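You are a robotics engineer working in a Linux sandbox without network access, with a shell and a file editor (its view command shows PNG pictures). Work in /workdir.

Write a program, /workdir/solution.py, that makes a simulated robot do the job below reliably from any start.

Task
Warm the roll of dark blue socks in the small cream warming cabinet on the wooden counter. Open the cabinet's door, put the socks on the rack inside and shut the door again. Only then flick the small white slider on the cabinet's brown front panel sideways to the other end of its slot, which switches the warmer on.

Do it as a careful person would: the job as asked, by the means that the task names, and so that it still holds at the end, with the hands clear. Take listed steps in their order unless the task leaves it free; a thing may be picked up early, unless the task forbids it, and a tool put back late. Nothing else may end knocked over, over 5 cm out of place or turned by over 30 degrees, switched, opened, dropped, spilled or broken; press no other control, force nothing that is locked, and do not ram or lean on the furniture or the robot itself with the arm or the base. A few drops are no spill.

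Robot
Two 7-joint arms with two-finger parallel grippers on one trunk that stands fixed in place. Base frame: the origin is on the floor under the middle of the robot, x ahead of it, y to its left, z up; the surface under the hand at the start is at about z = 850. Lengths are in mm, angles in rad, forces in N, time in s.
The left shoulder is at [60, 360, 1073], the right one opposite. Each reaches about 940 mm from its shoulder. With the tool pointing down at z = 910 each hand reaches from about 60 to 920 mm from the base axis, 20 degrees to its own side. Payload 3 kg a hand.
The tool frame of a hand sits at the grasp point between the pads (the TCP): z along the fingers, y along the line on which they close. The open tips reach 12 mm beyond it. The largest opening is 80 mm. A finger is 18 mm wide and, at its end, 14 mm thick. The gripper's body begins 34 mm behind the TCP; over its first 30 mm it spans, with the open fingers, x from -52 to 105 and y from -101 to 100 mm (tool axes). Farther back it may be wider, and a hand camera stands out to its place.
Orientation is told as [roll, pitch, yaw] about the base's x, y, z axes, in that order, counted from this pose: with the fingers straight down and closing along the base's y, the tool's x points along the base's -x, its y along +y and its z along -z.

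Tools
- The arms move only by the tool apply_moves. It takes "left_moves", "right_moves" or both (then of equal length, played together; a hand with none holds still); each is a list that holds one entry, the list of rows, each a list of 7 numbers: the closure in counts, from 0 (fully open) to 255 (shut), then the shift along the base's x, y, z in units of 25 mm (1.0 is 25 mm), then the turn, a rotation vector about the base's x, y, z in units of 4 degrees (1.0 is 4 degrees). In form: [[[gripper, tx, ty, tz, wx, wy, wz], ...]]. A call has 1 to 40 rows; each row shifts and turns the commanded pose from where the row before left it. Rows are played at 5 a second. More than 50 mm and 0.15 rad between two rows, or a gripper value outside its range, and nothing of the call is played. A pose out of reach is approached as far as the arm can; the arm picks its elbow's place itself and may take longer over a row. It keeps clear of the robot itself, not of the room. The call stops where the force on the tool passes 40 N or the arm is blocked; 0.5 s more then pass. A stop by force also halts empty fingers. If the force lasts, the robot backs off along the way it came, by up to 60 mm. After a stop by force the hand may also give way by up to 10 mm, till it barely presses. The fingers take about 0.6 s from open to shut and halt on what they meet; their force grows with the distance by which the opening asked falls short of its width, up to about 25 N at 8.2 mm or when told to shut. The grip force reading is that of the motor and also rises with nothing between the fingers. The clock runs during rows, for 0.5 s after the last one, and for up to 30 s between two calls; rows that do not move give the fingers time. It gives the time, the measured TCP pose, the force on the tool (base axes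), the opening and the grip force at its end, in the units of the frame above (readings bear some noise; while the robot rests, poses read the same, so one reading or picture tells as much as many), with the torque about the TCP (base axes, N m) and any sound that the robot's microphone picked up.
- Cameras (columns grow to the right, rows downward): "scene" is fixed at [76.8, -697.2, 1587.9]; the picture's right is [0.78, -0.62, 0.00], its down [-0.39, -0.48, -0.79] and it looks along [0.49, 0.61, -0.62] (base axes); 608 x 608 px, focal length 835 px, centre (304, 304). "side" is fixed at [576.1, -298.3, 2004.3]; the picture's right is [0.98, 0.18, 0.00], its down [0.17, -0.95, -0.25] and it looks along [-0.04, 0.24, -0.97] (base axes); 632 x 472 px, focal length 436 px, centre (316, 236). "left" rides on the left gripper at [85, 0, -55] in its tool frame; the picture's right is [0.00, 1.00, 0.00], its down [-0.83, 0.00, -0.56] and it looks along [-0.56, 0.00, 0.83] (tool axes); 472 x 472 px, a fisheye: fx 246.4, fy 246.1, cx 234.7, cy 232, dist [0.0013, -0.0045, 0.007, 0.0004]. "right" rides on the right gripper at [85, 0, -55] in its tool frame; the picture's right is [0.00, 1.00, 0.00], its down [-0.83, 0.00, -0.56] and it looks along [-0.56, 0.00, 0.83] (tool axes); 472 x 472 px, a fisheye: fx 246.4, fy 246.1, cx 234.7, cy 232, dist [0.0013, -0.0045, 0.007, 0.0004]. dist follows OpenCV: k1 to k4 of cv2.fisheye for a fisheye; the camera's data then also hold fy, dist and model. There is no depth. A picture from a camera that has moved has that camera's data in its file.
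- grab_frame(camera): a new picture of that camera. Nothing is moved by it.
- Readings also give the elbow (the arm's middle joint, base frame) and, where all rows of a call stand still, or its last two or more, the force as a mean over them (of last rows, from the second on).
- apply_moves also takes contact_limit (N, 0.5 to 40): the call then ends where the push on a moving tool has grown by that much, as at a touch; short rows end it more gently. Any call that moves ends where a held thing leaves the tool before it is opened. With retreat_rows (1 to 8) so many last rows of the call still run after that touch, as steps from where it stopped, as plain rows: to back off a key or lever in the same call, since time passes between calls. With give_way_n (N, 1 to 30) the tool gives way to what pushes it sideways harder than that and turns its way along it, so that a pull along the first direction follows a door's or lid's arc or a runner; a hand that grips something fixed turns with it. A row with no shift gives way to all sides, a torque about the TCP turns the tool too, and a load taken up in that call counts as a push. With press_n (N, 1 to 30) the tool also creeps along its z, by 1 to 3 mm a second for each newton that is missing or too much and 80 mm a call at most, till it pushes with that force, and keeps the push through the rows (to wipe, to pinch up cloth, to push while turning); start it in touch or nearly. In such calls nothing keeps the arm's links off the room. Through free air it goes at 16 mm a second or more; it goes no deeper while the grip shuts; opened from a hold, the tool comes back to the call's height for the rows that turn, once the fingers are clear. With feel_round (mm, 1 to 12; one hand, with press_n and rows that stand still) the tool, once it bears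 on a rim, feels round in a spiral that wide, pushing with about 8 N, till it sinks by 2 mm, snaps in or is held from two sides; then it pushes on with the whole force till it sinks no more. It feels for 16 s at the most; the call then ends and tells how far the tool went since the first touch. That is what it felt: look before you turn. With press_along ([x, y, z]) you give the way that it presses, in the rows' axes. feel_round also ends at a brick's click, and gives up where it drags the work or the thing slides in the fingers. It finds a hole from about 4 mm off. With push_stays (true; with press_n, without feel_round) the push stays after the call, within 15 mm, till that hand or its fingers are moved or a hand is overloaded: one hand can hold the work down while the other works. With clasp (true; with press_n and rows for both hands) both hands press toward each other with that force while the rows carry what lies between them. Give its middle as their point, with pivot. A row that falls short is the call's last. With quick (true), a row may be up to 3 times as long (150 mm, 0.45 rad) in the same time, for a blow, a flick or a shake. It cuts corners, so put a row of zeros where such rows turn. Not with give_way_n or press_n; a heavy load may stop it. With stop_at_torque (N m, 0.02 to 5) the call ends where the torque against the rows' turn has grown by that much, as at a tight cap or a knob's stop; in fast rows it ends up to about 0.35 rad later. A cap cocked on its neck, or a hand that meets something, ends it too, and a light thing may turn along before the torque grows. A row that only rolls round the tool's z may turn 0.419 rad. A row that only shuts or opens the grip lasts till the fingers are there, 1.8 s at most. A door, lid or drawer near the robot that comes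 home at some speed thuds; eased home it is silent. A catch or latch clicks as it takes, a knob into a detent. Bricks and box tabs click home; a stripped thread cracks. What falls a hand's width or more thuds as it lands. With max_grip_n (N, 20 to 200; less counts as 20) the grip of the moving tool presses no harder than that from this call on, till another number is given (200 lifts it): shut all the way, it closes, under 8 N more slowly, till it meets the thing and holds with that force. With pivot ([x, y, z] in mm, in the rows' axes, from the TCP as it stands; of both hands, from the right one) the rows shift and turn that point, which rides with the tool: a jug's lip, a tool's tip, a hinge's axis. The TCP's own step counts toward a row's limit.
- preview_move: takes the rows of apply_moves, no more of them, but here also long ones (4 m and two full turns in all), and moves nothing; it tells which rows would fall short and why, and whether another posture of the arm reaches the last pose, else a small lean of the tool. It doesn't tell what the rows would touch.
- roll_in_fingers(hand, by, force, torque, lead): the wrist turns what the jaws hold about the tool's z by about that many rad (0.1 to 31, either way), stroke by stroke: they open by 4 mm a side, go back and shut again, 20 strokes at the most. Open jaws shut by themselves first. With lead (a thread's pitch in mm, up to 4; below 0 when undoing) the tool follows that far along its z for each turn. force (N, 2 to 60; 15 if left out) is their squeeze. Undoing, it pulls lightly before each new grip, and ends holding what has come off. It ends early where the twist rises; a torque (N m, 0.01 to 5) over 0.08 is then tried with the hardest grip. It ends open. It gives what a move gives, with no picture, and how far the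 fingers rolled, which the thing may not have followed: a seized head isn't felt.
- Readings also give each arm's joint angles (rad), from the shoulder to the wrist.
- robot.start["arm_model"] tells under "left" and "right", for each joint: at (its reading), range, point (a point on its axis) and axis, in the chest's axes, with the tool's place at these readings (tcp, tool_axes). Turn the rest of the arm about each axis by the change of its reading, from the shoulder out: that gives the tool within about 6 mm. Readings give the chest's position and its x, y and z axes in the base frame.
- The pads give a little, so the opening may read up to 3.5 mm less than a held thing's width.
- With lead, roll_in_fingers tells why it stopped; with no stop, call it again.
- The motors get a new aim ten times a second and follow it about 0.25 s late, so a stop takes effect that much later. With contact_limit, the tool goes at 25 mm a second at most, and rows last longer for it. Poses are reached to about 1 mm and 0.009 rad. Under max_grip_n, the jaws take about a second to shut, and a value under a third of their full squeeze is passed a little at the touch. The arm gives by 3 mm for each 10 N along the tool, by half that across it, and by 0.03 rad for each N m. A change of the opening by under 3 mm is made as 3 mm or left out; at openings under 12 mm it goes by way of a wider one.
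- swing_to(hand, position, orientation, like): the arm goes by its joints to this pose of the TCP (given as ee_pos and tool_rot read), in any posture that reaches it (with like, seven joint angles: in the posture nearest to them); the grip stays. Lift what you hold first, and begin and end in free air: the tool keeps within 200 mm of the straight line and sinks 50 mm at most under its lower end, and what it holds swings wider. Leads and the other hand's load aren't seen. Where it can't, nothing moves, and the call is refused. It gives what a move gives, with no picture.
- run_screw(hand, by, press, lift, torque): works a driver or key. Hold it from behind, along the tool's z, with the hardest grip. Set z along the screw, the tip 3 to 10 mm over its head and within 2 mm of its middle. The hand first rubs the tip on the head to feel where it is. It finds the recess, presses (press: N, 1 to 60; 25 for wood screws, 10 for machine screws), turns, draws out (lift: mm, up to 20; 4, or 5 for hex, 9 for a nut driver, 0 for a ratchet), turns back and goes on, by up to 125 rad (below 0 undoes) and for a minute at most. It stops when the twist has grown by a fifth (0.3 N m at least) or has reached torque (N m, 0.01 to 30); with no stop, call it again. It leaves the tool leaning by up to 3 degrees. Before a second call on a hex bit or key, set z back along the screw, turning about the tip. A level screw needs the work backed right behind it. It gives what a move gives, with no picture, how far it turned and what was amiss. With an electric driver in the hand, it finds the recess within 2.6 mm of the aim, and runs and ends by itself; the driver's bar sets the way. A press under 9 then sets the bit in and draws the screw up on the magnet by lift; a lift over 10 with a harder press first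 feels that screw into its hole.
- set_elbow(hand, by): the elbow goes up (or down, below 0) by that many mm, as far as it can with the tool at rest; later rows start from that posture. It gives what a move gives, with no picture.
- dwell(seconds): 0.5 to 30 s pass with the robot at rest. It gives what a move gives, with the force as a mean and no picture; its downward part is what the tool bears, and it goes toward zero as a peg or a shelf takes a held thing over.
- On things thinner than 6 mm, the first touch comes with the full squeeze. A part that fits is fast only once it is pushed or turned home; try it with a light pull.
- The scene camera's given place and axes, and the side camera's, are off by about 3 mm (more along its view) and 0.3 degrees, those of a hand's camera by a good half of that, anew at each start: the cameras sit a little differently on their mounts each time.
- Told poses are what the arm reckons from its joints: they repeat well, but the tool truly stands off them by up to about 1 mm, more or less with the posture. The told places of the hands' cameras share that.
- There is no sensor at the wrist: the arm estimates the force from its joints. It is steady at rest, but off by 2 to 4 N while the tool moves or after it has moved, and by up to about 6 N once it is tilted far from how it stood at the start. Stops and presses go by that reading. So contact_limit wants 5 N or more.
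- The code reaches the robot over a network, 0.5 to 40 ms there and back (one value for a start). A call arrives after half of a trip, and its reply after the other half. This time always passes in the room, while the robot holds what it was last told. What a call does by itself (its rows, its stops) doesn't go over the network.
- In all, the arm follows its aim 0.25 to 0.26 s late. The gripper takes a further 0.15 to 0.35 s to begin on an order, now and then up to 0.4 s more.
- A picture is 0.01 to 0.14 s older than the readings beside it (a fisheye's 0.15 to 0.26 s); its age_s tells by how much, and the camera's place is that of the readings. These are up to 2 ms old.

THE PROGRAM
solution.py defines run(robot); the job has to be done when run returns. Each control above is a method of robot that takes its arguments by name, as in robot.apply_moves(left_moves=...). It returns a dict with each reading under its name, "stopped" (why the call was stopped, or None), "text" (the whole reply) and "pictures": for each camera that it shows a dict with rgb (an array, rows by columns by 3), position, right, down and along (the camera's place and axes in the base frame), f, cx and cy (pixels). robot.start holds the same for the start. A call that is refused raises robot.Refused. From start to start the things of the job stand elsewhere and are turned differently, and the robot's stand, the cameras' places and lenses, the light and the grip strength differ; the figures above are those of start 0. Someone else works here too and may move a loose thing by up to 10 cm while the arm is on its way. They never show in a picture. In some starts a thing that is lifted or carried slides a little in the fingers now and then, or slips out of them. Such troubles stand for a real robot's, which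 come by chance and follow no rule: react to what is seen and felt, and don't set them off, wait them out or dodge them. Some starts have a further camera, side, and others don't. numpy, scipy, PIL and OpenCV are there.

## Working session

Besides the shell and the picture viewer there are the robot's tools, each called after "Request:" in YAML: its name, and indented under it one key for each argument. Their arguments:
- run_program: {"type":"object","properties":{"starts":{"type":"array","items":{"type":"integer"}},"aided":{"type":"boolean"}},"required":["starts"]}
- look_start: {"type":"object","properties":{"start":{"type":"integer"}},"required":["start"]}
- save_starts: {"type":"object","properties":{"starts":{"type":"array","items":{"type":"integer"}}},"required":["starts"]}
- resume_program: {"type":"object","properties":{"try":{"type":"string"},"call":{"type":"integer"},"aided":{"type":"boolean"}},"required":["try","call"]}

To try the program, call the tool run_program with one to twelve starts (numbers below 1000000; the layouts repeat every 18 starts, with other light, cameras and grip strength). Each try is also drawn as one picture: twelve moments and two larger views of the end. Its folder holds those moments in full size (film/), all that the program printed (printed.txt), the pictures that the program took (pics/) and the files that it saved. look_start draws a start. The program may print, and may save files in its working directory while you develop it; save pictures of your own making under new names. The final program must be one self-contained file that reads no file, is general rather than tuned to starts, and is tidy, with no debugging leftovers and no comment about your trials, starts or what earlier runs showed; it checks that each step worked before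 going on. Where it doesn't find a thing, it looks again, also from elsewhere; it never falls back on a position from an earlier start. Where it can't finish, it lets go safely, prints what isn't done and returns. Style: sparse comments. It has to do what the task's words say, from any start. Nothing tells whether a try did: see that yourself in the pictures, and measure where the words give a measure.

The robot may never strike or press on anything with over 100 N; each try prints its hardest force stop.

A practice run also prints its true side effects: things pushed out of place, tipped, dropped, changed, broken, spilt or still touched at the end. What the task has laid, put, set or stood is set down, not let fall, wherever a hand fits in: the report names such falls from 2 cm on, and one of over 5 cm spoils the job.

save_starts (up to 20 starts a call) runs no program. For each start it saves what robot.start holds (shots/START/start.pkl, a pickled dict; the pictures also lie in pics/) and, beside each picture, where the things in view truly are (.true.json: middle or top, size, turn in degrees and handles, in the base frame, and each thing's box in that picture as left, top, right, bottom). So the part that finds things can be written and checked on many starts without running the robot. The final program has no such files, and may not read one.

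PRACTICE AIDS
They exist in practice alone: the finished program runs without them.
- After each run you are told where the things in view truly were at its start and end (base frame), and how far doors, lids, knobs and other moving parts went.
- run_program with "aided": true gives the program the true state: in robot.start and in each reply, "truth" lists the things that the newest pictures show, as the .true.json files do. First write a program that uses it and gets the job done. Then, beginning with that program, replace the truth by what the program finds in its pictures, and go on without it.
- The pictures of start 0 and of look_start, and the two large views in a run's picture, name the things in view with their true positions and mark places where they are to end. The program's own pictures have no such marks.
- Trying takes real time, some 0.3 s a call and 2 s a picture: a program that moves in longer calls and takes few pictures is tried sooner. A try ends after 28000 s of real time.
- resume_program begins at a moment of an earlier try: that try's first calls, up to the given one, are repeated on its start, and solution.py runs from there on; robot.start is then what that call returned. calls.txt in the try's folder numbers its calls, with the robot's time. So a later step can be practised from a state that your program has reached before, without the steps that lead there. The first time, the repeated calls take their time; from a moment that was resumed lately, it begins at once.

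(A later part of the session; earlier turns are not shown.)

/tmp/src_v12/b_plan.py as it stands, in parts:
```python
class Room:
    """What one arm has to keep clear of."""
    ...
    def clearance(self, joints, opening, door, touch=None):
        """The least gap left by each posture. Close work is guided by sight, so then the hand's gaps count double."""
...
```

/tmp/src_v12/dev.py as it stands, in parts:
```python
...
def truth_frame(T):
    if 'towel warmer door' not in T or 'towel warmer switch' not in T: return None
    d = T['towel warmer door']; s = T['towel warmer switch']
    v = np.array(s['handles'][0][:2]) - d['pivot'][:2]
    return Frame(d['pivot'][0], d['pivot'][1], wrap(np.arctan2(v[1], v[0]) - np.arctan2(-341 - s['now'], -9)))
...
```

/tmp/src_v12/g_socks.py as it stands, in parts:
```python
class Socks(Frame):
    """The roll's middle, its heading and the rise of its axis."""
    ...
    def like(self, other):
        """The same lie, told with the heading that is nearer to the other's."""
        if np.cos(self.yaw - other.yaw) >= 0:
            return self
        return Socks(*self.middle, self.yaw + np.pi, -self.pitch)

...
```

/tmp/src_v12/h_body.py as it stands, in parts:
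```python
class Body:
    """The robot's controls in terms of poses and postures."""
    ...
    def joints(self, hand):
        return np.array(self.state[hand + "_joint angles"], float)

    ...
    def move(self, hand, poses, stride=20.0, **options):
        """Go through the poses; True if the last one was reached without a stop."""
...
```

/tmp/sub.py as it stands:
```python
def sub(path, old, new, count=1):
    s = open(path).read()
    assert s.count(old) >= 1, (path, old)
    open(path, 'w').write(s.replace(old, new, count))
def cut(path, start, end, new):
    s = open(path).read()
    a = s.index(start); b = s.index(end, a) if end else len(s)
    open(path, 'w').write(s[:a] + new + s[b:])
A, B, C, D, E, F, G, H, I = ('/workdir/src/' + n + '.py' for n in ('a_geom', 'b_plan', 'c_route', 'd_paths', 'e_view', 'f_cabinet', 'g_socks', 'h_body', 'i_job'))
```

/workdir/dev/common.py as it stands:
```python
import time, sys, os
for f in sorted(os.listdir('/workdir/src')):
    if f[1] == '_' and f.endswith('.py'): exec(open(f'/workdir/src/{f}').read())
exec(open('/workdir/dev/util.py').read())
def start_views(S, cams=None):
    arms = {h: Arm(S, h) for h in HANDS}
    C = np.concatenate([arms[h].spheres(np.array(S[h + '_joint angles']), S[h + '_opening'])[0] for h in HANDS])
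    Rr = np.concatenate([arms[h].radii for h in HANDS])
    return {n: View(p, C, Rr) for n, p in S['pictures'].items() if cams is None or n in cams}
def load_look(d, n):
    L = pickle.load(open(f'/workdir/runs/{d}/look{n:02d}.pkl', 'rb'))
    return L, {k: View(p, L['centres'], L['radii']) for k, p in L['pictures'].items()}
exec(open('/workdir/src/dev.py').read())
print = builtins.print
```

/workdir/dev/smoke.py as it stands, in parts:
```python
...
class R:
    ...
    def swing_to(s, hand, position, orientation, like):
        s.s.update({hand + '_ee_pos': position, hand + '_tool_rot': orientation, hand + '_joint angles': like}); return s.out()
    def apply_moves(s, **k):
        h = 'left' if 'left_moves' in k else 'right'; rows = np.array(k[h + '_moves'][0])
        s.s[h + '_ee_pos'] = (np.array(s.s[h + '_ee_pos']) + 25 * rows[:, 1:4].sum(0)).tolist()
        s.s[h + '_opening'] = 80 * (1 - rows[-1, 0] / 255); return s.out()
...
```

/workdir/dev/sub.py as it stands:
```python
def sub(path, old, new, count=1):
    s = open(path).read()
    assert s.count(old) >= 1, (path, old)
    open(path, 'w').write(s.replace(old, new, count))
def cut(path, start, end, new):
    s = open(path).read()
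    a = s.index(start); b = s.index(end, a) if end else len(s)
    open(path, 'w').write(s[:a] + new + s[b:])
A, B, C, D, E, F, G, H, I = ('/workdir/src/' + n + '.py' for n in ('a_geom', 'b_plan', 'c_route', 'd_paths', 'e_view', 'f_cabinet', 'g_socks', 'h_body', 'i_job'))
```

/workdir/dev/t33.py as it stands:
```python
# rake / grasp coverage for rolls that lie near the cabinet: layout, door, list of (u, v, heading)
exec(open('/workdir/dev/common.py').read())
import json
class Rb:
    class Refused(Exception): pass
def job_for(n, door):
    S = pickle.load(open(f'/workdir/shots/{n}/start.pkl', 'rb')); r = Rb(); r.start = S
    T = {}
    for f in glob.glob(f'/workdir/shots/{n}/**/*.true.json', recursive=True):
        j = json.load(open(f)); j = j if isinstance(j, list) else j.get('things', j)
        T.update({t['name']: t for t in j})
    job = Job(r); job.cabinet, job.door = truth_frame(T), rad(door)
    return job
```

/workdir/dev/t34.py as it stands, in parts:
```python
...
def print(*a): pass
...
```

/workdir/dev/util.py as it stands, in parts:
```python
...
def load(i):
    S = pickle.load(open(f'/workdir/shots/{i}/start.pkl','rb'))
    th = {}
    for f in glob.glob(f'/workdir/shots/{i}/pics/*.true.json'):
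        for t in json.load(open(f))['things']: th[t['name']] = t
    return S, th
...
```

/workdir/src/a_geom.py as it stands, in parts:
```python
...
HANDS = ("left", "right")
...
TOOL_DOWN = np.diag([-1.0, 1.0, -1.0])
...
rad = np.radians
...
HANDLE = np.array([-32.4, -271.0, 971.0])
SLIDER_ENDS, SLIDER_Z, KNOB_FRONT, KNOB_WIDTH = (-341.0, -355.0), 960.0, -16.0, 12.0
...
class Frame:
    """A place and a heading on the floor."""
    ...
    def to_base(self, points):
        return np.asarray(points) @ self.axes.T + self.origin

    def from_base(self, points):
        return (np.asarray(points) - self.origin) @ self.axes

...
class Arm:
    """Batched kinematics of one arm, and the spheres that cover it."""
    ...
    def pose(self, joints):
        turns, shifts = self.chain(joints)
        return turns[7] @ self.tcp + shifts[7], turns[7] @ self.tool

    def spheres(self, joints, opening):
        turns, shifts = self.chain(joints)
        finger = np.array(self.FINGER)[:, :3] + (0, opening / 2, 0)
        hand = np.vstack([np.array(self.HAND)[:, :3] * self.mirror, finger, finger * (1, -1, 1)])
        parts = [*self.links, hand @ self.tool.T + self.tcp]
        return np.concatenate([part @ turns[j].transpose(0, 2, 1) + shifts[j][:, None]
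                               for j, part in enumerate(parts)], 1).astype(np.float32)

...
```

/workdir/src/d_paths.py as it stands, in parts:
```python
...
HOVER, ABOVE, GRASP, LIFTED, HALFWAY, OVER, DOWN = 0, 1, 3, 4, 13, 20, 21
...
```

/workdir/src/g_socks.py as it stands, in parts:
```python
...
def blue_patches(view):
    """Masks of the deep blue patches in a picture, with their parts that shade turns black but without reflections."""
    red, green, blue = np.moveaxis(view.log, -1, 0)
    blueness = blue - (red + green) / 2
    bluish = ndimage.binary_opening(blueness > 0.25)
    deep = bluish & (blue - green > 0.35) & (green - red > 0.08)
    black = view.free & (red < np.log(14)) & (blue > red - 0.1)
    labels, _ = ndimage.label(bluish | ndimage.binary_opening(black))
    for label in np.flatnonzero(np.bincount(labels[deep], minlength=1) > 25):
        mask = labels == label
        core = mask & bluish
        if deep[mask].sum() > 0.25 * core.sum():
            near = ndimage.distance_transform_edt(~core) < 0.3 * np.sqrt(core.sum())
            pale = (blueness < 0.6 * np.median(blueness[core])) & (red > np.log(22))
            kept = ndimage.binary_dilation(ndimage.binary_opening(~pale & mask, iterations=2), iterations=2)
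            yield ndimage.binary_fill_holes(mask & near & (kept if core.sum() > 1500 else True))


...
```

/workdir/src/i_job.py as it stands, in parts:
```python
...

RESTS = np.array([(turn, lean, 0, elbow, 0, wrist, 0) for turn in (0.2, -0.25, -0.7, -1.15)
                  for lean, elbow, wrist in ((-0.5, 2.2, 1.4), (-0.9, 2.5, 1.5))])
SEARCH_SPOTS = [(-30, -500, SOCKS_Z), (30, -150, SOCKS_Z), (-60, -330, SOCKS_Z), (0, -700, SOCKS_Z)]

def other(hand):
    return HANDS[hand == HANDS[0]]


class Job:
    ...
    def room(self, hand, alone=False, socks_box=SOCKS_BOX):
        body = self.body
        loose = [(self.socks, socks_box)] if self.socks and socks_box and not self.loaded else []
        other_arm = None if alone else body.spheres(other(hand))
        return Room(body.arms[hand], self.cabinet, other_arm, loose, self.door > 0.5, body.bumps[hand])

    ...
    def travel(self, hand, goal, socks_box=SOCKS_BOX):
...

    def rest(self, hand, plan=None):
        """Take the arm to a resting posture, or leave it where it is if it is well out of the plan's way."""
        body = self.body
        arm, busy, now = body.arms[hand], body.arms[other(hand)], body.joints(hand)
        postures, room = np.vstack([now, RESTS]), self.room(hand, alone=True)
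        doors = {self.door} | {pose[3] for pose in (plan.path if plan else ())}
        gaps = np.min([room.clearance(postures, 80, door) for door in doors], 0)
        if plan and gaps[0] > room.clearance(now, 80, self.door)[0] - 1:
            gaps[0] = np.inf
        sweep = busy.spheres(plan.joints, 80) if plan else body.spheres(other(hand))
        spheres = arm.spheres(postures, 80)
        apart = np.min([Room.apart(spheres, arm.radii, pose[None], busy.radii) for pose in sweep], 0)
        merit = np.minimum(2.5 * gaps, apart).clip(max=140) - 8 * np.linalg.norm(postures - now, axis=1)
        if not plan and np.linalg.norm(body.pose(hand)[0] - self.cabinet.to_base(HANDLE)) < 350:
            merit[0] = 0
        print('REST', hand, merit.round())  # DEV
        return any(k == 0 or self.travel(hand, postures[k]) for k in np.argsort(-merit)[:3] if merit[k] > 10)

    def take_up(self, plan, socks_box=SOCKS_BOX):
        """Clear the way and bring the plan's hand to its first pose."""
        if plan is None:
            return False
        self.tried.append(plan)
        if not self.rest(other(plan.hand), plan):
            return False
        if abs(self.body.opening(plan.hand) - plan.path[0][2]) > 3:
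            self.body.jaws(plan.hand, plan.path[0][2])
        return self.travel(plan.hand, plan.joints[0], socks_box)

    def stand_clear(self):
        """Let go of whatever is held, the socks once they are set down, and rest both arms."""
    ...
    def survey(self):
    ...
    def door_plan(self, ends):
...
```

Request:
run_program:
  starts: [108,109,110,111,112,113,114,115,116]

```text
start 108: the program ran to its end; ended at 289 s after 165 calls; force stops 0; side effects: none; picture: runs/022_start108/film.png
truly, at the start (base frame, mm): towel warmer door middle [740.0, 84.0, 971.0], turned to 0.0 degrees (shut 0.0, open 105.0); rolled socks middle [643.0, -358.0, 880.0], turned 108.0 degrees; towel warmer switch middle [725.0, -103.0, 960.0], slid to 0.0 (shut 0.0, open 14.0); towel warmer middle [866.0, 45.0, 965.0], turned -90.0 degrees; green hot towel middle [663.0, -513.0, 853.0], its own corners [[591.0, -424.0, 853.0], [575.0, -580.0, 853.0], [731.0, -599.0, 853.0], [747.0, -442.0, 853.0]], 100% lying open
truly, at the end (base frame, mm): towel warmer door middle [739.0, 84.0, 971.0], turned to 0.0 degrees (shut 0.0, open 105.0); towel warmer switch middle [724.0, -117.0, 960.0], slid to 14.0 (shut 0.0, open 14.0); green hot towel middle [663.0, -513.0, 853.0], its own corners [[591.0, -424.0, 853.0], [575.0, -580.0, 853.0], [731.0, -599.0, 853.0], [747.0, -442.0, 853.0]], 100% lying open
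truly, parts that move: towel warmer door turns from 0 (shut) to 105 (open) degrees: 0 at the start, 0 to 90.2 on the way, 0 at the end; towel warmer switch slides from 0 (shut) to 14 (open) mm: 0 at the start, 0 to 14 on the way, 14 at the end; second linen door turns from 0 (shut) to 105 (open) degrees: 0 at the start, 0 to 0 on the way, 0 at the end; first linen door turns from 0 (shut) to 105 (open) degrees: 0 at the start, 0 to 0 on the way, 0 at the end; hanging peg turns from -35 (shut) to 35 (open) degrees: -0 at the start, -0 to -0 on the way, -0 at the end; hanging peg turns from -35 (shut) to 35 (open) degrees: -0 at the start, -0 to -0 on the way, -0 at the end; sock frame peg turns from 0 (shut) to 30 (open) degrees: -0 at the start, -0 to -0 on the way, -0 at the end; hanging peg turns from -35 (shut) to 35 (open) degrees: -0 at the start, -0 to -0 on the way, -0 at the end
Done: the socks are on the rack, the door is shut and the warmer is on.

start 109: the program ran to its end; ended at 214 s after 120 calls; force stops 0; side effects: none; picture: runs/022_start109/film.png
truly, at the start (base frame, mm): towel warmer door middle [865.0, -181.0, 971.0], turned to 0.0 degrees (shut 0.0, open 105.0); rolled socks middle [650.0, -482.0, 880.0], turned -10.0 degrees; towel warmer switch middle [722.0, -302.0, 960.0], slid to 0.0 (shut 0.0, open 14.0); green hot towel middle [389.0, -548.0, 853.0], its own corners [[401.0, -435.0, 853.0], [279.0, -534.0, 853.0], [376.0, -657.0, 853.0], [498.0, -558.0, 853.0]], 100% lying open; rechargeable battery middle [509.0, -679.0, 874.0], turned 135.0 degrees; battery charger middle [638.0, -666.0, 874.0], turned -135.0 degrees; rechargeable battery middle [481.0, -707.0, 874.0], turned 135.0 degrees; towel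 warmer middle [927.0, -298.0, 965.0], turned -135.0 degrees
truly, at the end (base frame, mm): towel warmer door middle [865.0, -181.0, 971.0], turned to 0.0 degrees (shut 0.0, open 105.0); towel warmer switch middle [712.0, -312.0, 960.0], slid to 14.0 (shut 0.0, open 14.0)
truly, parts that move: towel warmer door turns from 0 (shut) to 105 (open) degrees: 0 at the start, 0 to 90.3 on the way, 0 at the end; towel warmer switch slides from 0 (shut) to 14 (open) mm: 0 at the start, 0 to 14 on the way, 14 at the end
Done: the socks are on the rack, the door is shut and the warmer is on.

start 110: the program ran to its end; ended at 172 s after 101 calls; force stops 0; side effects: none; picture: runs/022_start110/film.png
truly, at the start (base frame, mm): towel warmer door middle [865.0, -393.0, 971.0], turned to 0.0 degrees (shut 0.0, open 105.0); rolled socks middle [495.0, -585.0, 880.0], turned -60.0 degrees; towel warmer switch middle [722.0, -514.0, 960.0], slid to 0.0 (shut 0.0, open 14.0); green hot towel middle [389.0, -760.0, 853.0], its own corners [[401.0, -647.0, 853.0], [279.0, -746.0, 853.0], [376.0, -869.0, 853.0], [498.0, -770.0, 853.0]], 100% lying open
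truly, at the end (base frame, mm): towel warmer door middle [865.0, -393.0, 971.0], turned to 0.0 degrees (shut 0.0, open 105.0); towel warmer switch middle [712.0, -524.0, 960.0], slid to 14.0 (shut 0.0, open 14.0)
truly, parts that move: towel warmer door turns from 0 (shut) to 105 (open) degrees: 0 at the start, 0 to 80.3 on the way, 0 at the end; towel warmer switch slides from 0 (shut) to 14 (open) mm: 0 at the start, 0 to 14 on the way, 14 at the end; second linen door turns from 0 (shut) to 105 (open) degrees: 0 at the start, 0 to 0 on the way, 0 at the end
Done: the socks are on the rack, the door is shut and the warmer is on.

start 111: the program ran to its end; ended at 205 s after 121 calls; force stops 0; side effects: none; picture: runs/022_start111/film.png
truly, at the start (base frame, mm): towel warmer door middle [740.0, 84.0, 971.0], turned to 0.0 degrees (shut 0.0, open 105.0); rolled socks middle [789.0, -261.0, 880.0], turned -140.0 degrees; towel warmer switch middle [724.0, -103.0, 960.0], slid to 0.0 (shut 0.0, open 14.0); towel warmer middle [866.0, 45.0, 965.0], turned -90.0 degrees; softener refill pouch middle [968.0, 68.0, 1460.0], turned -92.0 degrees; green hot towel middle [663.0, -513.0, 853.0], its own corners [[591.0, -424.0, 853.0], [575.0, -581.0, 853.0], [731.0, -599.0, 853.0], [747.0, -443.0, 853.0]], 100% lying open; starch bottle middle [967.0, -282.0, 1460.0], turned -88.0 degrees; starch bottle middle [967.0, -199.0, 1460.0], turned -77.0 degrees
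truly, at the end (base frame, mm): towel warmer door middle [740.0, 84.0, 971.0], turned to 0.0 degrees (shut 0.0, open 105.0); towel warmer switch middle [724.0, -117.0, 960.0], slid to 14.0 (shut 0.0, open 14.0); green hot towel middle [663.0, -513.0, 853.0], its own corners [[591.0, -424.0, 853.0], [575.0, -581.0, 853.0], [731.0, -599.0, 853.0], [747.0, -443.0, 853.0]], 100% lying open
truly, parts that move: towel warmer door turns from 0 (shut) to 105 (open) degrees: 0 at the start, 0 to 90.4 on the way, 0 at the end; towel warmer switch slides from 0 (shut) to 14 (open) mm: 0 at the start, 0 to 14 on the way, 14 at the end; refill pump slides from 0 (shut) to 30 (open) mm: -0 at the start, -0 to -0 on the way, -0 at the end; spray bottle trigger turns from 0 (shut) to 20 (open) degrees: -0 at the start, -0 to -0 on the way, -0 at the end; second linen door turns from 0 (shut) to 105 (open) degrees: 0 at the start, 0 to 0 on the way, 0 at the end
Done: the socks are on the rack, the door is shut and the warmer is on.

start 112: the program ran to its end; ended at 22 s after 25 calls; force stops 0; side effects: none; picture: runs/022_start112/film.png
truly, at the start (base frame, mm): towel warmer door middle [676.0, -54.0, 971.0], turned to 0.0 degrees (shut 0.0, open 105.0); rolled socks middle [852.0, -389.0, 880.0], turned -171.0 degrees; towel warmer switch middle [797.0, -197.0, 960.0], slid to 0.0 (shut 0.0, open 14.0)
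truly, at the end (base frame, mm): towel warmer door middle [676.0, -54.0, 971.0], turned to 0.0 degrees (shut 0.0, open 105.0); rolled socks middle [852.0, -389.0, 880.0], turned -171.0 degrees; towel warmer switch middle [797.0, -197.0, 960.0], slid to 0.0 (shut 0.0, open 14.0)
truly, parts that move: towel warmer door turns from 0 (shut) to 105 (open) degrees: 0 at the start, 0 to 0 on the way, 0 at the end; towel warmer switch slides from 0 (shut) to 14 (open) mm: 0 at the start, 0 to 0 on the way, 0 at the end
Stopped: the door could not be opened. Not done: open the door, put the socks on the rack, shut the door, switch the warmer on.

start 113: the program ran to its end; ended at 186 s after 106 calls; force stops 0; side effects: none; picture: runs/022_start113/film.png
truly, at the start (base frame, mm): towel warmer door middle [740.0, 184.0, 971.0], turned to 0.0 degrees (shut 0.0, open 105.0); rolled socks middle [695.0, -196.0, 880.0], turned -21.0 degrees; towel warmer switch middle [725.0, -3.0, 960.0], slid to 0.0 (shut 0.0, open 14.0); towel warmer middle [866.0, 145.0, 965.0], turned -90.0 degrees; green hot towel middle [663.0, -413.0, 853.0], its own corners [[591.0, -324.0, 853.0], [575.0, -480.0, 853.0], [731.0, -499.0, 853.0], [747.0, -342.0, 853.0]], 100% lying open
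truly, at the end (base frame, mm): towel warmer door middle [739.0, 184.0, 971.0], turned to 0.0 degrees (shut 0.0, open 105.0); towel warmer switch middle [724.0, -17.0, 960.0], slid to 14.0 (shut 0.0, open 14.0); green hot towel middle [663.0, -413.0, 853.0], its own corners [[591.0, -324.0, 853.0], [575.0, -480.0, 853.0], [731.0, -499.0, 853.0], [747.0, -342.0, 853.0]], 100% lying open; rinsing cup middle [670.0, -660.0, 894.0], turned 180.0 degrees
truly, parts that move: towel warmer door turns from 0 (shut) to 105 (open) degrees: 0 at the start, 0 to 90.6 on the way, 0 at the end; towel warmer switch slides from 0 (shut) to 14 (open) mm: 0 at the start, 0 to 14 on the way, 14 at the end; second linen door turns from 0 (shut) to 105 (open) degrees: 0 at the start, 0 to 0 on the way, 0 at the end
Done: the socks are on the rack, the door is shut and the warmer is on.

start 114: the program ran to its end; ended at 251 s after 146 calls; force stops 0; side effects: none; picture: runs/022_start114/film.png
truly, at the start (base frame, mm): towel warmer door middle [740.0, 184.0, 971.0], turned to 0.0 degrees (shut 0.0, open 105.0); rolled socks middle [610.0, -255.0, 880.0], turned 105.0 degrees; towel warmer switch middle [724.0, -3.0, 960.0], slid to 0.0 (shut 0.0, open 14.0); green hot towel middle [663.0, -413.0, 853.0], its own corners [[591.0, -324.0, 853.0], [575.0, -481.0, 853.0], [731.0, -499.0, 853.0], [747.0, -343.0, 853.0]], 100% lying open
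truly, at the end (base frame, mm): towel warmer door middle [740.0, 184.0, 971.0], turned to 0.0 degrees (shut 0.0, open 105.0); towel warmer switch middle [724.0, -17.0, 960.0], slid to 14.0 (shut 0.0, open 14.0); green hot towel middle [663.0, -413.0, 853.0], its own corners [[591.0, -324.0, 853.0], [575.0, -481.0, 853.0], [731.0, -499.0, 853.0], [747.0, -343.0, 853.0]], 100% lying open; rinsing cup middle [670.0, -660.0, 894.0], turned 180.0 degrees
truly, parts that move: towel warmer door turns from 0 (shut) to 105 (open) degrees: 0 at the start, 0 to 90.4 on the way, 0 at the end; towel warmer switch slides from 0 (shut) to 14 (open) mm: 0 at the start, 0 to 14 on the way, 14 at the end
Done: the socks are on the rack, the door is shut and the warmer is on.

start 115: the program ran to its end; ended at 234 s after 132 calls; force stops 0; side effects: none; picture: runs/022_start115/film.png
truly, at the start (base frame, mm): towel warmer door middle [740.0, 234.0, 971.0], turned to 0.0 degrees (shut 0.0, open 105.0); rolled socks middle [742.0, -179.0, 880.0], turned 110.0 degrees; towel warmer switch middle [725.0, 47.0, 960.0], slid to 0.0 (shut 0.0, open 14.0)
truly, at the end (base frame, mm): towel warmer door middle [739.0, 234.0, 971.0], turned to 0.0 degrees (shut 0.0, open 105.0); towel warmer switch middle [724.0, 33.0, 960.0], slid to 14.0 (shut 0.0, open 14.0); green hot towel middle [663.0, -363.0, 853.0], its own corners [[591.0, -274.0, 853.0], [575.0, -430.0, 853.0], [731.0, -449.0, 853.0], [747.0, -292.0, 853.0]], 100% lying open
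truly, parts that move: towel warmer door turns from 0 (shut) to 105 (open) degrees: 0 at the start, 0 to 90.8 on the way, 0 at the end; towel warmer switch slides from 0 (shut) to 14 (open) mm: 0 at the start, 0 to 14 on the way, 14 at the end
Done: the socks are on the rack, the door is shut and the warmer is on.

start 116: the program ran to its end; ended at 186 s after 106 calls; force stops 0; side effects: none; picture: runs/022_start116/film.png
truly, at the start (base frame, mm): towel warmer door middle [690.0, 434.0, 971.0], turned to 0.0 degrees (shut 0.0, open 105.0); rolled socks middle [627.0, 54.0, 880.0], turned 34.0 degrees; towel warmer switch middle [675.0, 247.0, 960.0], slid to 0.0 (shut 0.0, open 14.0); green hot towel middle [613.0, -163.0, 853.0], its own corners [[541.0, -74.0, 853.0], [525.0, -230.0, 853.0], [681.0, -249.0, 853.0], [697.0, -93.0, 853.0]], 100% lying open
truly, at the end (base frame, mm): towel warmer door middle [690.0, 434.0, 971.0], turned to 0.0 degrees (shut 0.0, open 105.0); towel warmer switch middle [675.0, 233.0, 960.0], slid to 14.0 (shut 0.0, open 14.0); spray bottle trigger middle [600.0, -614.0, 1075.0], turned to -0.0 degrees (shut 0.0, open 20.0); spray bottle middle [600.0, -650.0, 985.0], turned -90.0 degrees
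truly, parts that move: towel warmer door turns from 0 (shut) to 105 (open) degrees: 0 at the start, 0 to 90 on the way, 0 at the end; towel warmer switch slides from 0 (shut) to 14 (open) mm: 0 at the start, 0 to 14 on the way, 14 at the end; spray bottle trigger turns from 0 (shut) to 20 (open) degrees: -0 at the start, -0 to -0 on the way, -0 at the end; refill pump slides from 0 (shut) to 30 (open) mm: -0 at the start, -0 to -0 on the way, -0 at the end
Done: the socks are on the rack, the door is shut and the warmer is on.
```

```bash
cd /workdir && cp solution.py /tmp/final_v1.py && cat runs/022_start112/calls.txt | tr '\n' ';'; echo; cat runs/022_start112/printed.txt | cut -c1-200 | tail -3
```

```text
1 6.5 s dwell;2 6.5 s grab_frame;3 6.5 s grab_frame;4 6.5 s grab_frame;5 6.5 s grab_frame;6 10.2 s dwell;7 10.2 s grab_frame;8 10.3 s grab_frame;9 10.3 s grab_frame;10 10.3 s grab_frame;11 13.9 s dwell;12 13.9 s grab_frame;13 13.9 s grab_frame;14 14.0 s grab_frame;15 14.0 s grab_frame;16 17.7 s dwell;17 17.7 s grab_frame;18 17.7 s grab_frame;19 17.7 s grab_frame;20 17.7 s grab_frame;21 21.9 s dwell;22 21.9 s grab_frame;23 21.9 s grab_frame;24 21.9 s grab_frame;25 21.9 s grab_frame;
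Stopped: the door could not be opened. Not done: open the door, put the socks on the rack, shut the door, switch the warmer on.
```

View /workdir/runs/022_start112/pics/000_scene.png

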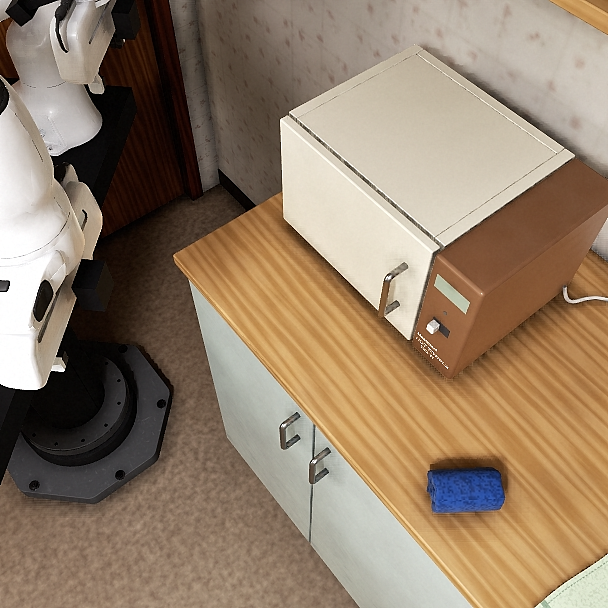

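Request:
save_starts:
  starts: [112]

```text
shots/112: start.pkl, pics/000_scene.true.json, pics/000_right.true.json, pics/000_left.true.json, pics/000_side.true.json
```

```bash
cd /workdir && cat > dev/t35.py <<'EOF'
exec(open('/workdir/dev/t33.py').read())
n = int(sys.argv[1])
job = job_for(n, 0); T = job.cabinet; job.cabinet = None
job.survey(); print('err', T.from_base(job.cabinet.to_base(HANDLE)) - HANDLE)
plan = job.door_plan(rad((90, 80, 72)))
body = job.body
for h in HANDS: print(h, body.joints(h), body.pose(h)[0], 'clear', job.room(h, True).clearance(body.joints(h)[None], 80, 0))
body.swing = lambda hand, way: True
print('rest', job.rest(other(plan.hand), plan))
print('travel', job.travel(plan.hand, plan.joints[0]))
EOF
OMP_NUM_THREADS=1 python3 dev/t35.py 112
```

```text
FIT fit3 [560.8  50.2] 44.76 door 0.0 324 0.97
SOCKS (array([ -99., -516.,  880.]), -38, 0) 1.0
err [-0.99  0.39  0.  ]
PLAN handle ('right', (-20, -20, 60, True), 1.0, '[ 2.11 -0.79 -1.86  2.08 -2.51  0.26 -1.4 ]')
left [ 0.68 -0.47  0.14  2.32  0.07  1.29  0.79] [ 332.1   49.2 1156.1] clear [49.07]
right [ 0.05 -0.68 -0.02  2.49 -0.01  1.34  0.04] [ 404.6 -349.3 1153.7] clear [78.24]
REST left [ -13. -248.  -79. -462. -291. -465. -383. -450. -342.]
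rest False
ROUTE right 42 3
travel True
```

```bash
cd /workdir && cat >> dev/t35.py <<'EOF'
h = other(plan.hand); arm, busy = body.arms[h], body.arms[plan.hand]; room = job.room(h, True)
P = np.vstack([body.joints(h), RESTS])
doors = sorted({p[3] for p in plan.path})
G = np.array([room.clearance(P, 80, d) for d in doors])
sw = busy.spheres(plan.joints, 80); sp = arm.spheres(P, 80)
apart = np.min([Room.apart(sp, arm.radii, p[None], busy.radii) for p in sw], 0)
for q, g, a, pl in zip(P, G.T, apart, arm.pose(P)[0]): print(q, pl.round(), 'cab', job.cabinet.from_base(pl).round(), 'gap shut', g[0].round(), 'min', g.min().round(), 'apart', a.round())
EOF
OMP_NUM_THREADS=1 python3 dev/t35.py 112 | tail -9; grep -h "^REST" runs/010_start4/log.txt runs/013_start22/log.txt runs/014_start40/log.txt
```

```text
[ 0.68 -0.47  0.14  2.32  0.07  1.29  0.79] [ 332.   50. 1157.] cab [-163.  160. 1157.] gap shut 49.0 min 49.0 apart -13.0
[ 0.2 -0.5  0.   2.2  0.   1.4  0. ] [ 461.  279. 1219.] cab [  90.  233. 1219.] gap shut -96.0 min -96.0 apart 149.0
[ 0.2 -0.9  0.   2.5  0.   1.5  0. ] [ 341.  303. 1202.] cab [  22.  335. 1202.] gap shut -28.0 min -28.0 apart 119.0
[-0.25 -0.5   0.    2.2   0.    1.4   0.  ] [ 456.  461. 1219.] cab [ 215.  366. 1219.] gap shut -181.0 min -181.0 apart 130.0
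[-0.25 -0.9   0.    2.5   0.    1.5   0.  ] [ 338.  431. 1202.] cab [ 110.  428. 1202.] gap shut -112.0 min -112.0 apart 130.0
[-0.7 -0.5  0.   2.2  0.   1.4  0. ] [ 373.  624. 1219.] cab [ 270.  540. 1219.] gap shut -181.0 min -181.0 apart 124.0
[-0.7 -0.9  0.   2.5  0.   1.5  0. ] [ 279.  545. 1202.] cab [ 148.  549. 1202.] gap shut -148.0 min -148.0 apart 124.0
[-1.15 -0.5   0.    2.2   0.    1.4   0.  ] [ 227.  733. 1219.] cab [ 244.  720. 1219.] gap shut -174.0 min -174.0 apart 133.0
[-1.15 -0.9   0.    2.5   0.    1.5   0.  ] [ 177.  622. 1202.] cab [ 130.  676. 1202.] gap shut -130.0 min -130.0 apart 125.0
REST left [ 140. -257.  -92. -461. -305. -463. -399. -450. -360.]
REST left [ 140. -255.  -90. -461. -303. -463. -396. -453. -357.]
REST left [ 140. -255.  -90. -461. -303. -463. -396. -453. -357.]
REST left [ 140. -255.  -90. -461. -303. -463. -396. -453. -357.]
REST left [ -25. -258.  -93. -461. -306. -463. -400. -451. -361.]
REST right [  0. 115.  60. 117.  69. 117. 115. 118. 115.]
REST left [  72. -251.  -84. -462. -296. -465. -388. -447. -347.]
REST left [ 132. -246.  -79. -462. -291. -465. -383. -452. -342.]
REST left [ 106. -246.  -79. -462. -291. -465. -383. -452. -342.]
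REST left [  91. -246.  -79. -462. -291. -465. -383. -452. -342.]
REST left [ 140. -246.  -79. -462. -291. -465. -383. -452. -342.]
REST left [ 123. -248.  -81. -462. -293. -465. -385. -447. -344.]
REST right [  0.  64.  60. 116.  69. 117. 114. 117. 115.]grep: runs/010_start4/log.txt: No such file or directory
```

```bash
cd /workdir && python3 - <<'EOF'
exec(open('/workdir/dev/sub.py').read())
cut(I, 'RESTS = np.array', 'SEARCH_SPOTS', '''RESTS = np.array([(turn, lean, 0, elbow, 0, wrist, 0) for turn in (0.65, 0.2, -0.25, -0.7, -1.15)
                  for lean, elbow, wrist in ((-0.5, 2.2, 1.4), (-0.9, 2.5, 1.5), (-1.3, 2.7, 1.4), (-0.5, 2.7, 0.9))])
''')
cut(I, '    def rest(self', '    def take_up', '''    def rest(self, hand, plan=None):
        """Take the arm to a resting posture, or leave it where it is if it is well out of the plan's way."""
        body, room = self.body, self.room(hand, alone=True)
        arm, busy, now = body.arms[hand], body.arms[other(hand)], body.joints(hand)
        doors = {self.door} | {pose[3] for pose in (plan.path if plan else ())}
        sweep = busy.spheres(plan.joints, 80) if plan else body.spheres(other(hand))
        varied = np.clip(self.rng.normal(RESTS.repeat(20, 0), 0.4), arm.low + 0.3, arm.high - 0.3)
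        for postures in (np.vstack([now, RESTS]), np.vstack([now, varied])):
            gaps = np.min([room.clearance(postures, 80, door) for door in doors], 0)
            if plan and gaps[0] > room.clearance(now, 80, self.door)[0] - 1:
                gaps[0] = np.inf
            spheres = arm.spheres(postures, 80)
            apart = np.min([Room.apart(spheres, arm.radii, pose[None], busy.radii) for pose in sweep], 0)
            merit = np.minimum(2.5 * gaps, apart).clip(max=140) - 8 * np.linalg.norm(postures - now, axis=1)
            if not plan:
                merit[np.linalg.norm(arm.pose(postures)[0] - self.cabinet.to_base(HANDLE), axis=1) < 350] = 0
            print('REST', hand, merit.argmax(), merit.max().round())  # DEV
            if any(k == 0 or self.travel(hand, postures[k]) for k in np.argsort(-merit)[:3] if merit[k] > 35):
                return True
        return False

''')
EOF
cat > dev/dry.py <<'EOF'
# kinematic dry run of the whole job with true perception: finds planning gaps.  dry.py [-m] starts...
exec(open('/workdir/dev/t33.py').read())
LOG = []
def print(*a): LOG.append(' '.join(str(x) for x in a))
def trace(*a): pass
class Fake:
    class Refused(Exception): pass
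    def __init__(s, S): s.start = S; s.s = dict(S); s.s.update(stopped=None, text=''); s.arms = {h: Arm(S, h) for h in HANDS}
    def put(s, h, q):
        p, R = s.arms[h].pose(q)
        s.s.update({h + '_ee_pos': p[0], h + '_tool_rot': Rotation.from_matrix(R[0] @ TOOL_DOWN).as_euler('xyz'), h + '_joint angles': np.array(q)})
    def swing_to(s, hand, position, orientation, like): s.put(hand, np.array(like)); return dict(s.s)
    def apply_moves(s, **k):
        h = 'left' if 'left_moves' in k else 'right'; arm = s.arms[h]; q = np.array(s.s[h + '_joint angles'], float)[None]
        p, R = arm.pose(q)
        for row in np.array(k[h + '_moves'][0]):
            p = p + 25 * row[1:4]; R = Rotation.from_rotvec(row[4:] * rad(4)).as_matrix() @ R
            for _ in range(4): q = arm.step(q, p, R, 1e-4, 0.2)[0]
        s.put(h, q[0]); s.s[h + '_opening'] = 80 * (1 - row[0] / 255) or 35; return dict(s.s)
Body.look = lambda self, *c: [None]
Body.grips = lambda self, hand, a, b: True
Socks.still_in = lambda self, view: True
class Dry(Job):
    def survey(self): self.cabinet = self.T; self.socks = self.true_socks
    def refit(self, views): return True
    def see_door(self): self.door = self.door if self.door > 0.05 else 0.0
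    def see_socks(self, views, share_needed=0.6):
        if self.nudge is not None and self.door > 1 and self.looks == 1:
            self.true_socks = Socks(*(self.true_socks.middle + self.nudge), self.true_socks.yaw); self.nudge = None
        self.looks += 1
        self.socks = self.true_socks.like(self.socks); return True
    def press_home(self, hand, pose, way, depths): self.body.move(hand, [pose]); self.knob = SLIDER_ENDS[1] if self.door == 0 else self.knob; return True
    def see_knob(self, hand): return self.knob
    def close_in(self, plan, make_path):
        self.path = Job.close_in(self, plan, make_path); return self.path
    def back_out(self, hand, path): print('BACKOUT'); self.path = None; Job.back_out(self, hand, path)
    def move_socks(self, plan, make_path):
        Job.move_socks(self, plan, make_path)
        if self.path:
            (a, A, *_), (b, B, *_) = self.path[GRASP], self.path[DOWN]; Rr = B @ A.T; s = self.true_socks; al = Rr @ s.along
            self.true_socks = Socks(*(b + Rr @ (s.middle - a)), np.arctan2(al[1], al[0]))
def dry(n, moved, seed=0):
    S = pickle.load(open(f'/workdir/shots/{n}/start.pkl', 'rb')); T = {}
    for f in glob.glob(f'/workdir/shots/{n}/**/*.true.json', recursive=True):
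        j = json.load(open(f)); j = j if isinstance(j, list) else j.get('things', j); T.update({t['name']: t for t in j})
    if 'rolled socks' not in T or truth_frame(T) is None: return builtins.print(n, 'no truth')
    job = Dry(Fake(S)); LOG.clear(); job.rng = np.random.default_rng(seed); r = np.random.default_rng(n + seed)
    C = truth_frame(T); job.T = Frame(*(C.origin[:2] + r.normal(0, 1.5, 2)), C.yaw + r.normal(0, 0.003))
    t = T['rolled socks']; job.true_socks = Socks(*t['centre'], rad(t['yaw'])); job.knob = SLIDER_ENDS[0]; job.looks = 0; job.nudge = None
    while moved:
        a = r.uniform(0, 6.28); job.nudge = r.uniform(50, 100) * np.array([np.cos(a), np.sin(a), 0]); u, v, _ = C.from_base(job.true_socks.middle + job.nudge)
        if -150 < u < 100 and v < -450: break
    t0 = time.time(); res = 'ok'
    try:
        for step in (job.survey, job.open_door, job.load_socks, job.shut_door, job.switch_on): print('STEP', step.__name__); step(); job.tried.clear()
    except Unfinished as e: res = 'FAILED ' + str(e)
    job.stand_clear()
    near = min(np.linalg.norm(job.body.pose(h)[0] - C.to_base(HANDLE)) for h in HANDS)
    rests = [float(l.split()[3]) for l in LOG if l.startswith('REST')]
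    odd = [l for l in LOG if (l.startswith('ROUTE') and 'None' in l) or l.startswith(('BACKOUT', 'BUMP')) or (l.startswith('FOLLOW') and float(l.split()[1]) <= 0)]
    builtins.print(n, n % 18, res, 'plans', sum(l.startswith('PLAN') for l in LOG), 'follow min', min([float(l.split()[1]) for l in LOG if l.startswith('FOLLOW')] or [9]),
                   'rest min', min(rests), 'end near', round(near), odd or '', round(time.time() - t0), 's', flush=True)
    open(f'/tmp/dry{n}.log', 'w').write('\n'.join(LOG))
args = sys.argv[1:]; moved = '-m' in args
for n in args:
    if n != '-m': dry(int(n), moved, int(moved))
EOF
(OMP_NUM_THREADS=1 python3 dev/dry.py 112 4 22 > /tmp/a.txt 2>&1 & OMP_NUM_THREADS=1 python3 dev/dry.py 40 0 13 > /tmp/b.txt 2>&1; wait); cat /tmp/a.txt /tmp/b.txt; grep -v "^ SW" /tmp/dry112.log | cut -c1-150
```

```text
112 4 ok plans 4 follow min 0.73 rest min 75.0 end near 478 ['ROUTE right 42 None', 'ROUTE right 42 None'] 17 s
4 4 ok plans 4 follow min 0.73 rest min 116.0 end near 478  13 s
22 4 ok plans 4 follow min 0.73 rest min 118.0 end near 478 ['ROUTE right 42 None'] 12 s
40 4 ok plans 4 follow min 0.73 rest min 93.0 end near 478 ['ROUTE right 42 None', 'ROUTE right 42 None'] 17 s
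0 0 ok plans 4 follow min 0.73 rest min 109.0 end near 719  11 s
13 13 ok plans 4 follow min 0.6 rest min 111.0 end near 561  11 s
STEP survey
STEP open_door
PLAN handle ('right', (-20, -20, 60, True), 1.0, '[ 2.11 -0.79 -1.86  2.08 -2.52  0.26 -1.39]')
REST left 1 75.0
ROUTE left 42 2
ROUTE right 42 3
FOLLOW 1.17
STEP load_socks
PLAN socks ('right', (1, -12, -72.0, -220, -155), 0.73, '[ 2.01 -1.   -2.01  1.83 -1.93  0.27 -2.12]')
REST left 0 140.0
ROUTE right 42 None
ROUTE right 28 4
FOLLOW 0.73
FOLLOW 0.73
STEP shut_door
PLAN handle ('right', (-10, -20, 60, True), 0.98, '[ 2.13 -0.04 -0.88  2.4  -0.79  1.58 -0.58]')
REST left 0 100.0
ROUTE right 42 None
ROUTE right 28 3
FOLLOW 0.98
STEP switch_on
PLAN slider ('right', (5, 62, False), 1.0, '[ 2.03 -1.35 -1.82  1.96 -1.14  0.19 -0.34]')
REST left 0 140.0
ROUTE right 42 3
FOLLOW 1.02
REST left 4 134.0
ROUTE left 42 2
REST right 2 116.0
ROUTE right 42 2
```

Request:
save_starts:
  starts: [54,55,56,57,58,59,60,61,62,63,64,65,66,67,68,69,70,71,76,94]

```text
shots/54: start.pkl, pics/000_scene.true.json, pics/000_right.true.json, pics/000_left.true.json, pics/000_side.true.json
shots/55: start.pkl, pics/000_scene.true.json, pics/000_right.true.json, pics/000_left.true.json, pics/000_side.true.json
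shots/56: start.pkl, pics/000_scene.true.json, pics/000_right.true.json, pics/000_left.true.json, pics/000_side.true.json
shots/57: start.pkl, pics/000_scene.true.json, pics/000_right.true.json, pics/000_left.true.json, pics/000_side.true.json
shots/58: start.pkl, pics/000_scene.true.json, pics/000_right.true.json, pics/000_left.true.json, pics/000_side.true.json
shots/59: start.pkl, pics/000_scene.true.json, pics/000_right.true.json, pics/000_left.true.json, pics/000_side.true.json
shots/60: start.pkl, pics/000_scene.true.json, pics/000_right.true.json, pics/000_left.true.json, pics/000_side.true.json
shots/61: start.pkl, pics/000_scene.true.json, pics/000_right.true.json, pics/000_left.true.json, pics/000_side.true.json
shots/62: start.pkl, pics/000_scene.true.json, pics/000_right.true.json, pics/000_left.true.json, pics/000_side.true.json
shots/63: start.pkl, pics/000_scene.true.json, pics/000_right.true.json, pics/000_left.true.json, pics/000_side.true.json
shots/64: start.pkl, pics/000_scene.true.json, pics/000_right.true.json, pics/000_left.true.json, pics/000_side.true.json
shots/65: start.pkl, pics/000_scene.true.json, pics/000_right.true.json, pics/000_left.true.json, pics/000_side.true.json
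shots/66: start.pkl, pics/000_scene.true.json, pics/000_right.true.json, pics/000_left.true.json, pics/000_side.true.json
shots/67: start.pkl, pics/000_scene.true.json, pics/000_right.true.json, pics/000_left.true.json, pics/000_side.true.json
shots/68: start.pkl, pics/000_scene.true.json, pics/000_right.true.json, pics/000_left.true.json, pics/000_side.true.json
shots/69: start.pkl, pics/000_scene.true.json, pics/000_right.true.json, pics/000_left.true.json, pics/000_side.true.json
shots/70: start.pkl, pics/000_scene.true.json, pics/000_right.true.json, pics/000_left.true.json, pics/000_side.true.json
shots/71: start.pkl, pics/000_scene.true.json, pics/000_right.true.json, pics/000_left.true.json, pics/000_side.true.json
shots/76: start.pkl, pics/000_scene.true.json, pics/000_right.true.json, pics/000_left.true.json, pics/000_side.true.json
shots/94: start.pkl, pics/000_scene.true.json, pics/000_right.true.json, pics/000_left.true.json, pics/000_side.true.json
```

```bash
cd /workdir && S=$(ls shots | sort -n | tr '\n' ' '); (OMP_NUM_THREADS=1 nohup python3 dev/dry.py $S > /tmp/a.txt 2>&1 & OMP_NUM_THREADS=1 nohup python3 dev/dry.py -m $S > /tmp/b.txt 2>&1; wait); echo finished
```

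```text
Still running in the background as job /tmp/bash_jobs.1000/ed1a7aa238e9 (pid 7313).
```

View /workdir/runs/022_start108/film.png

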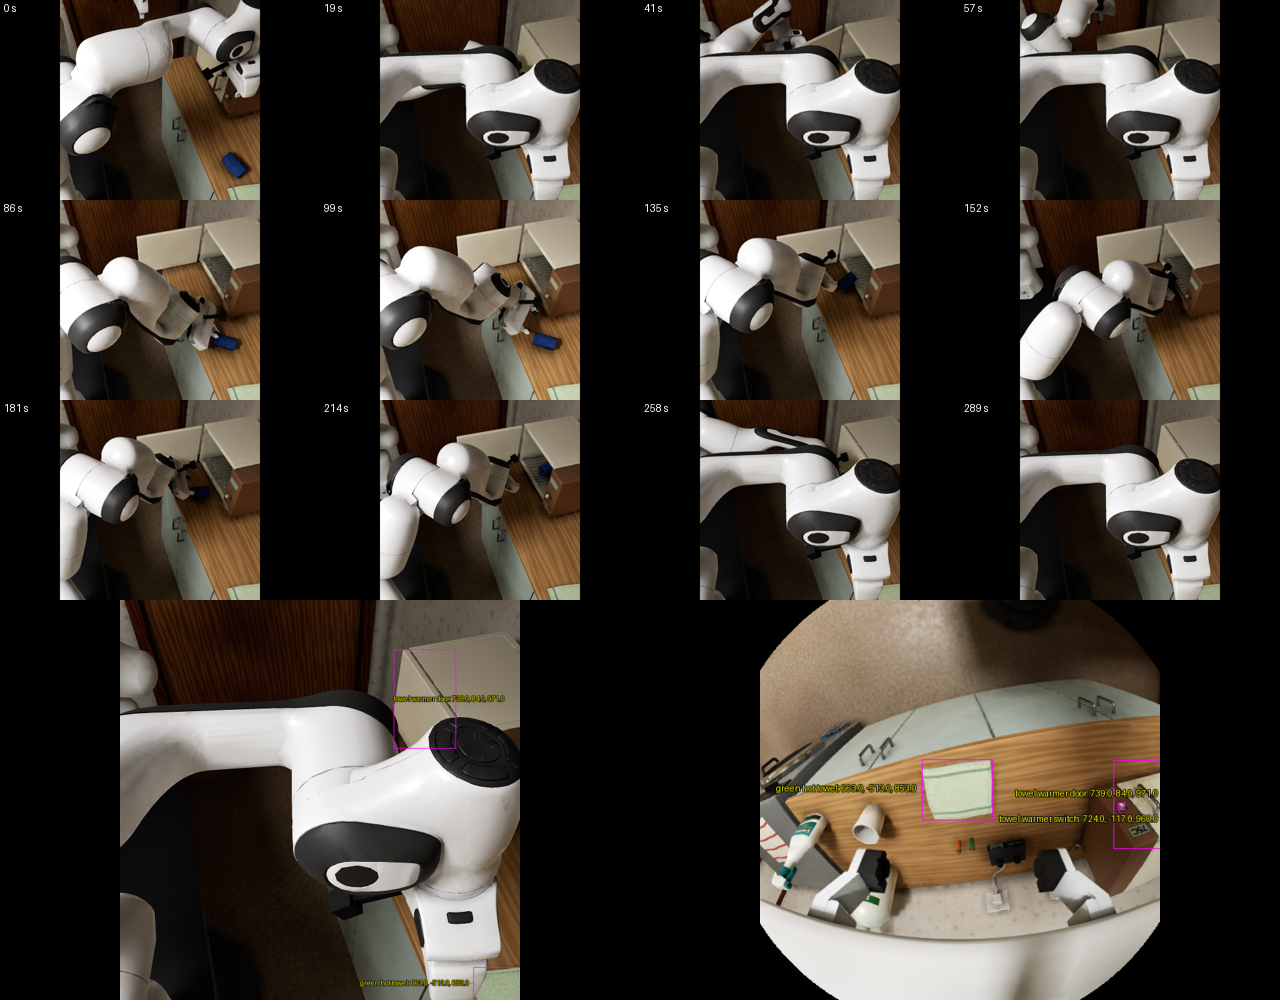

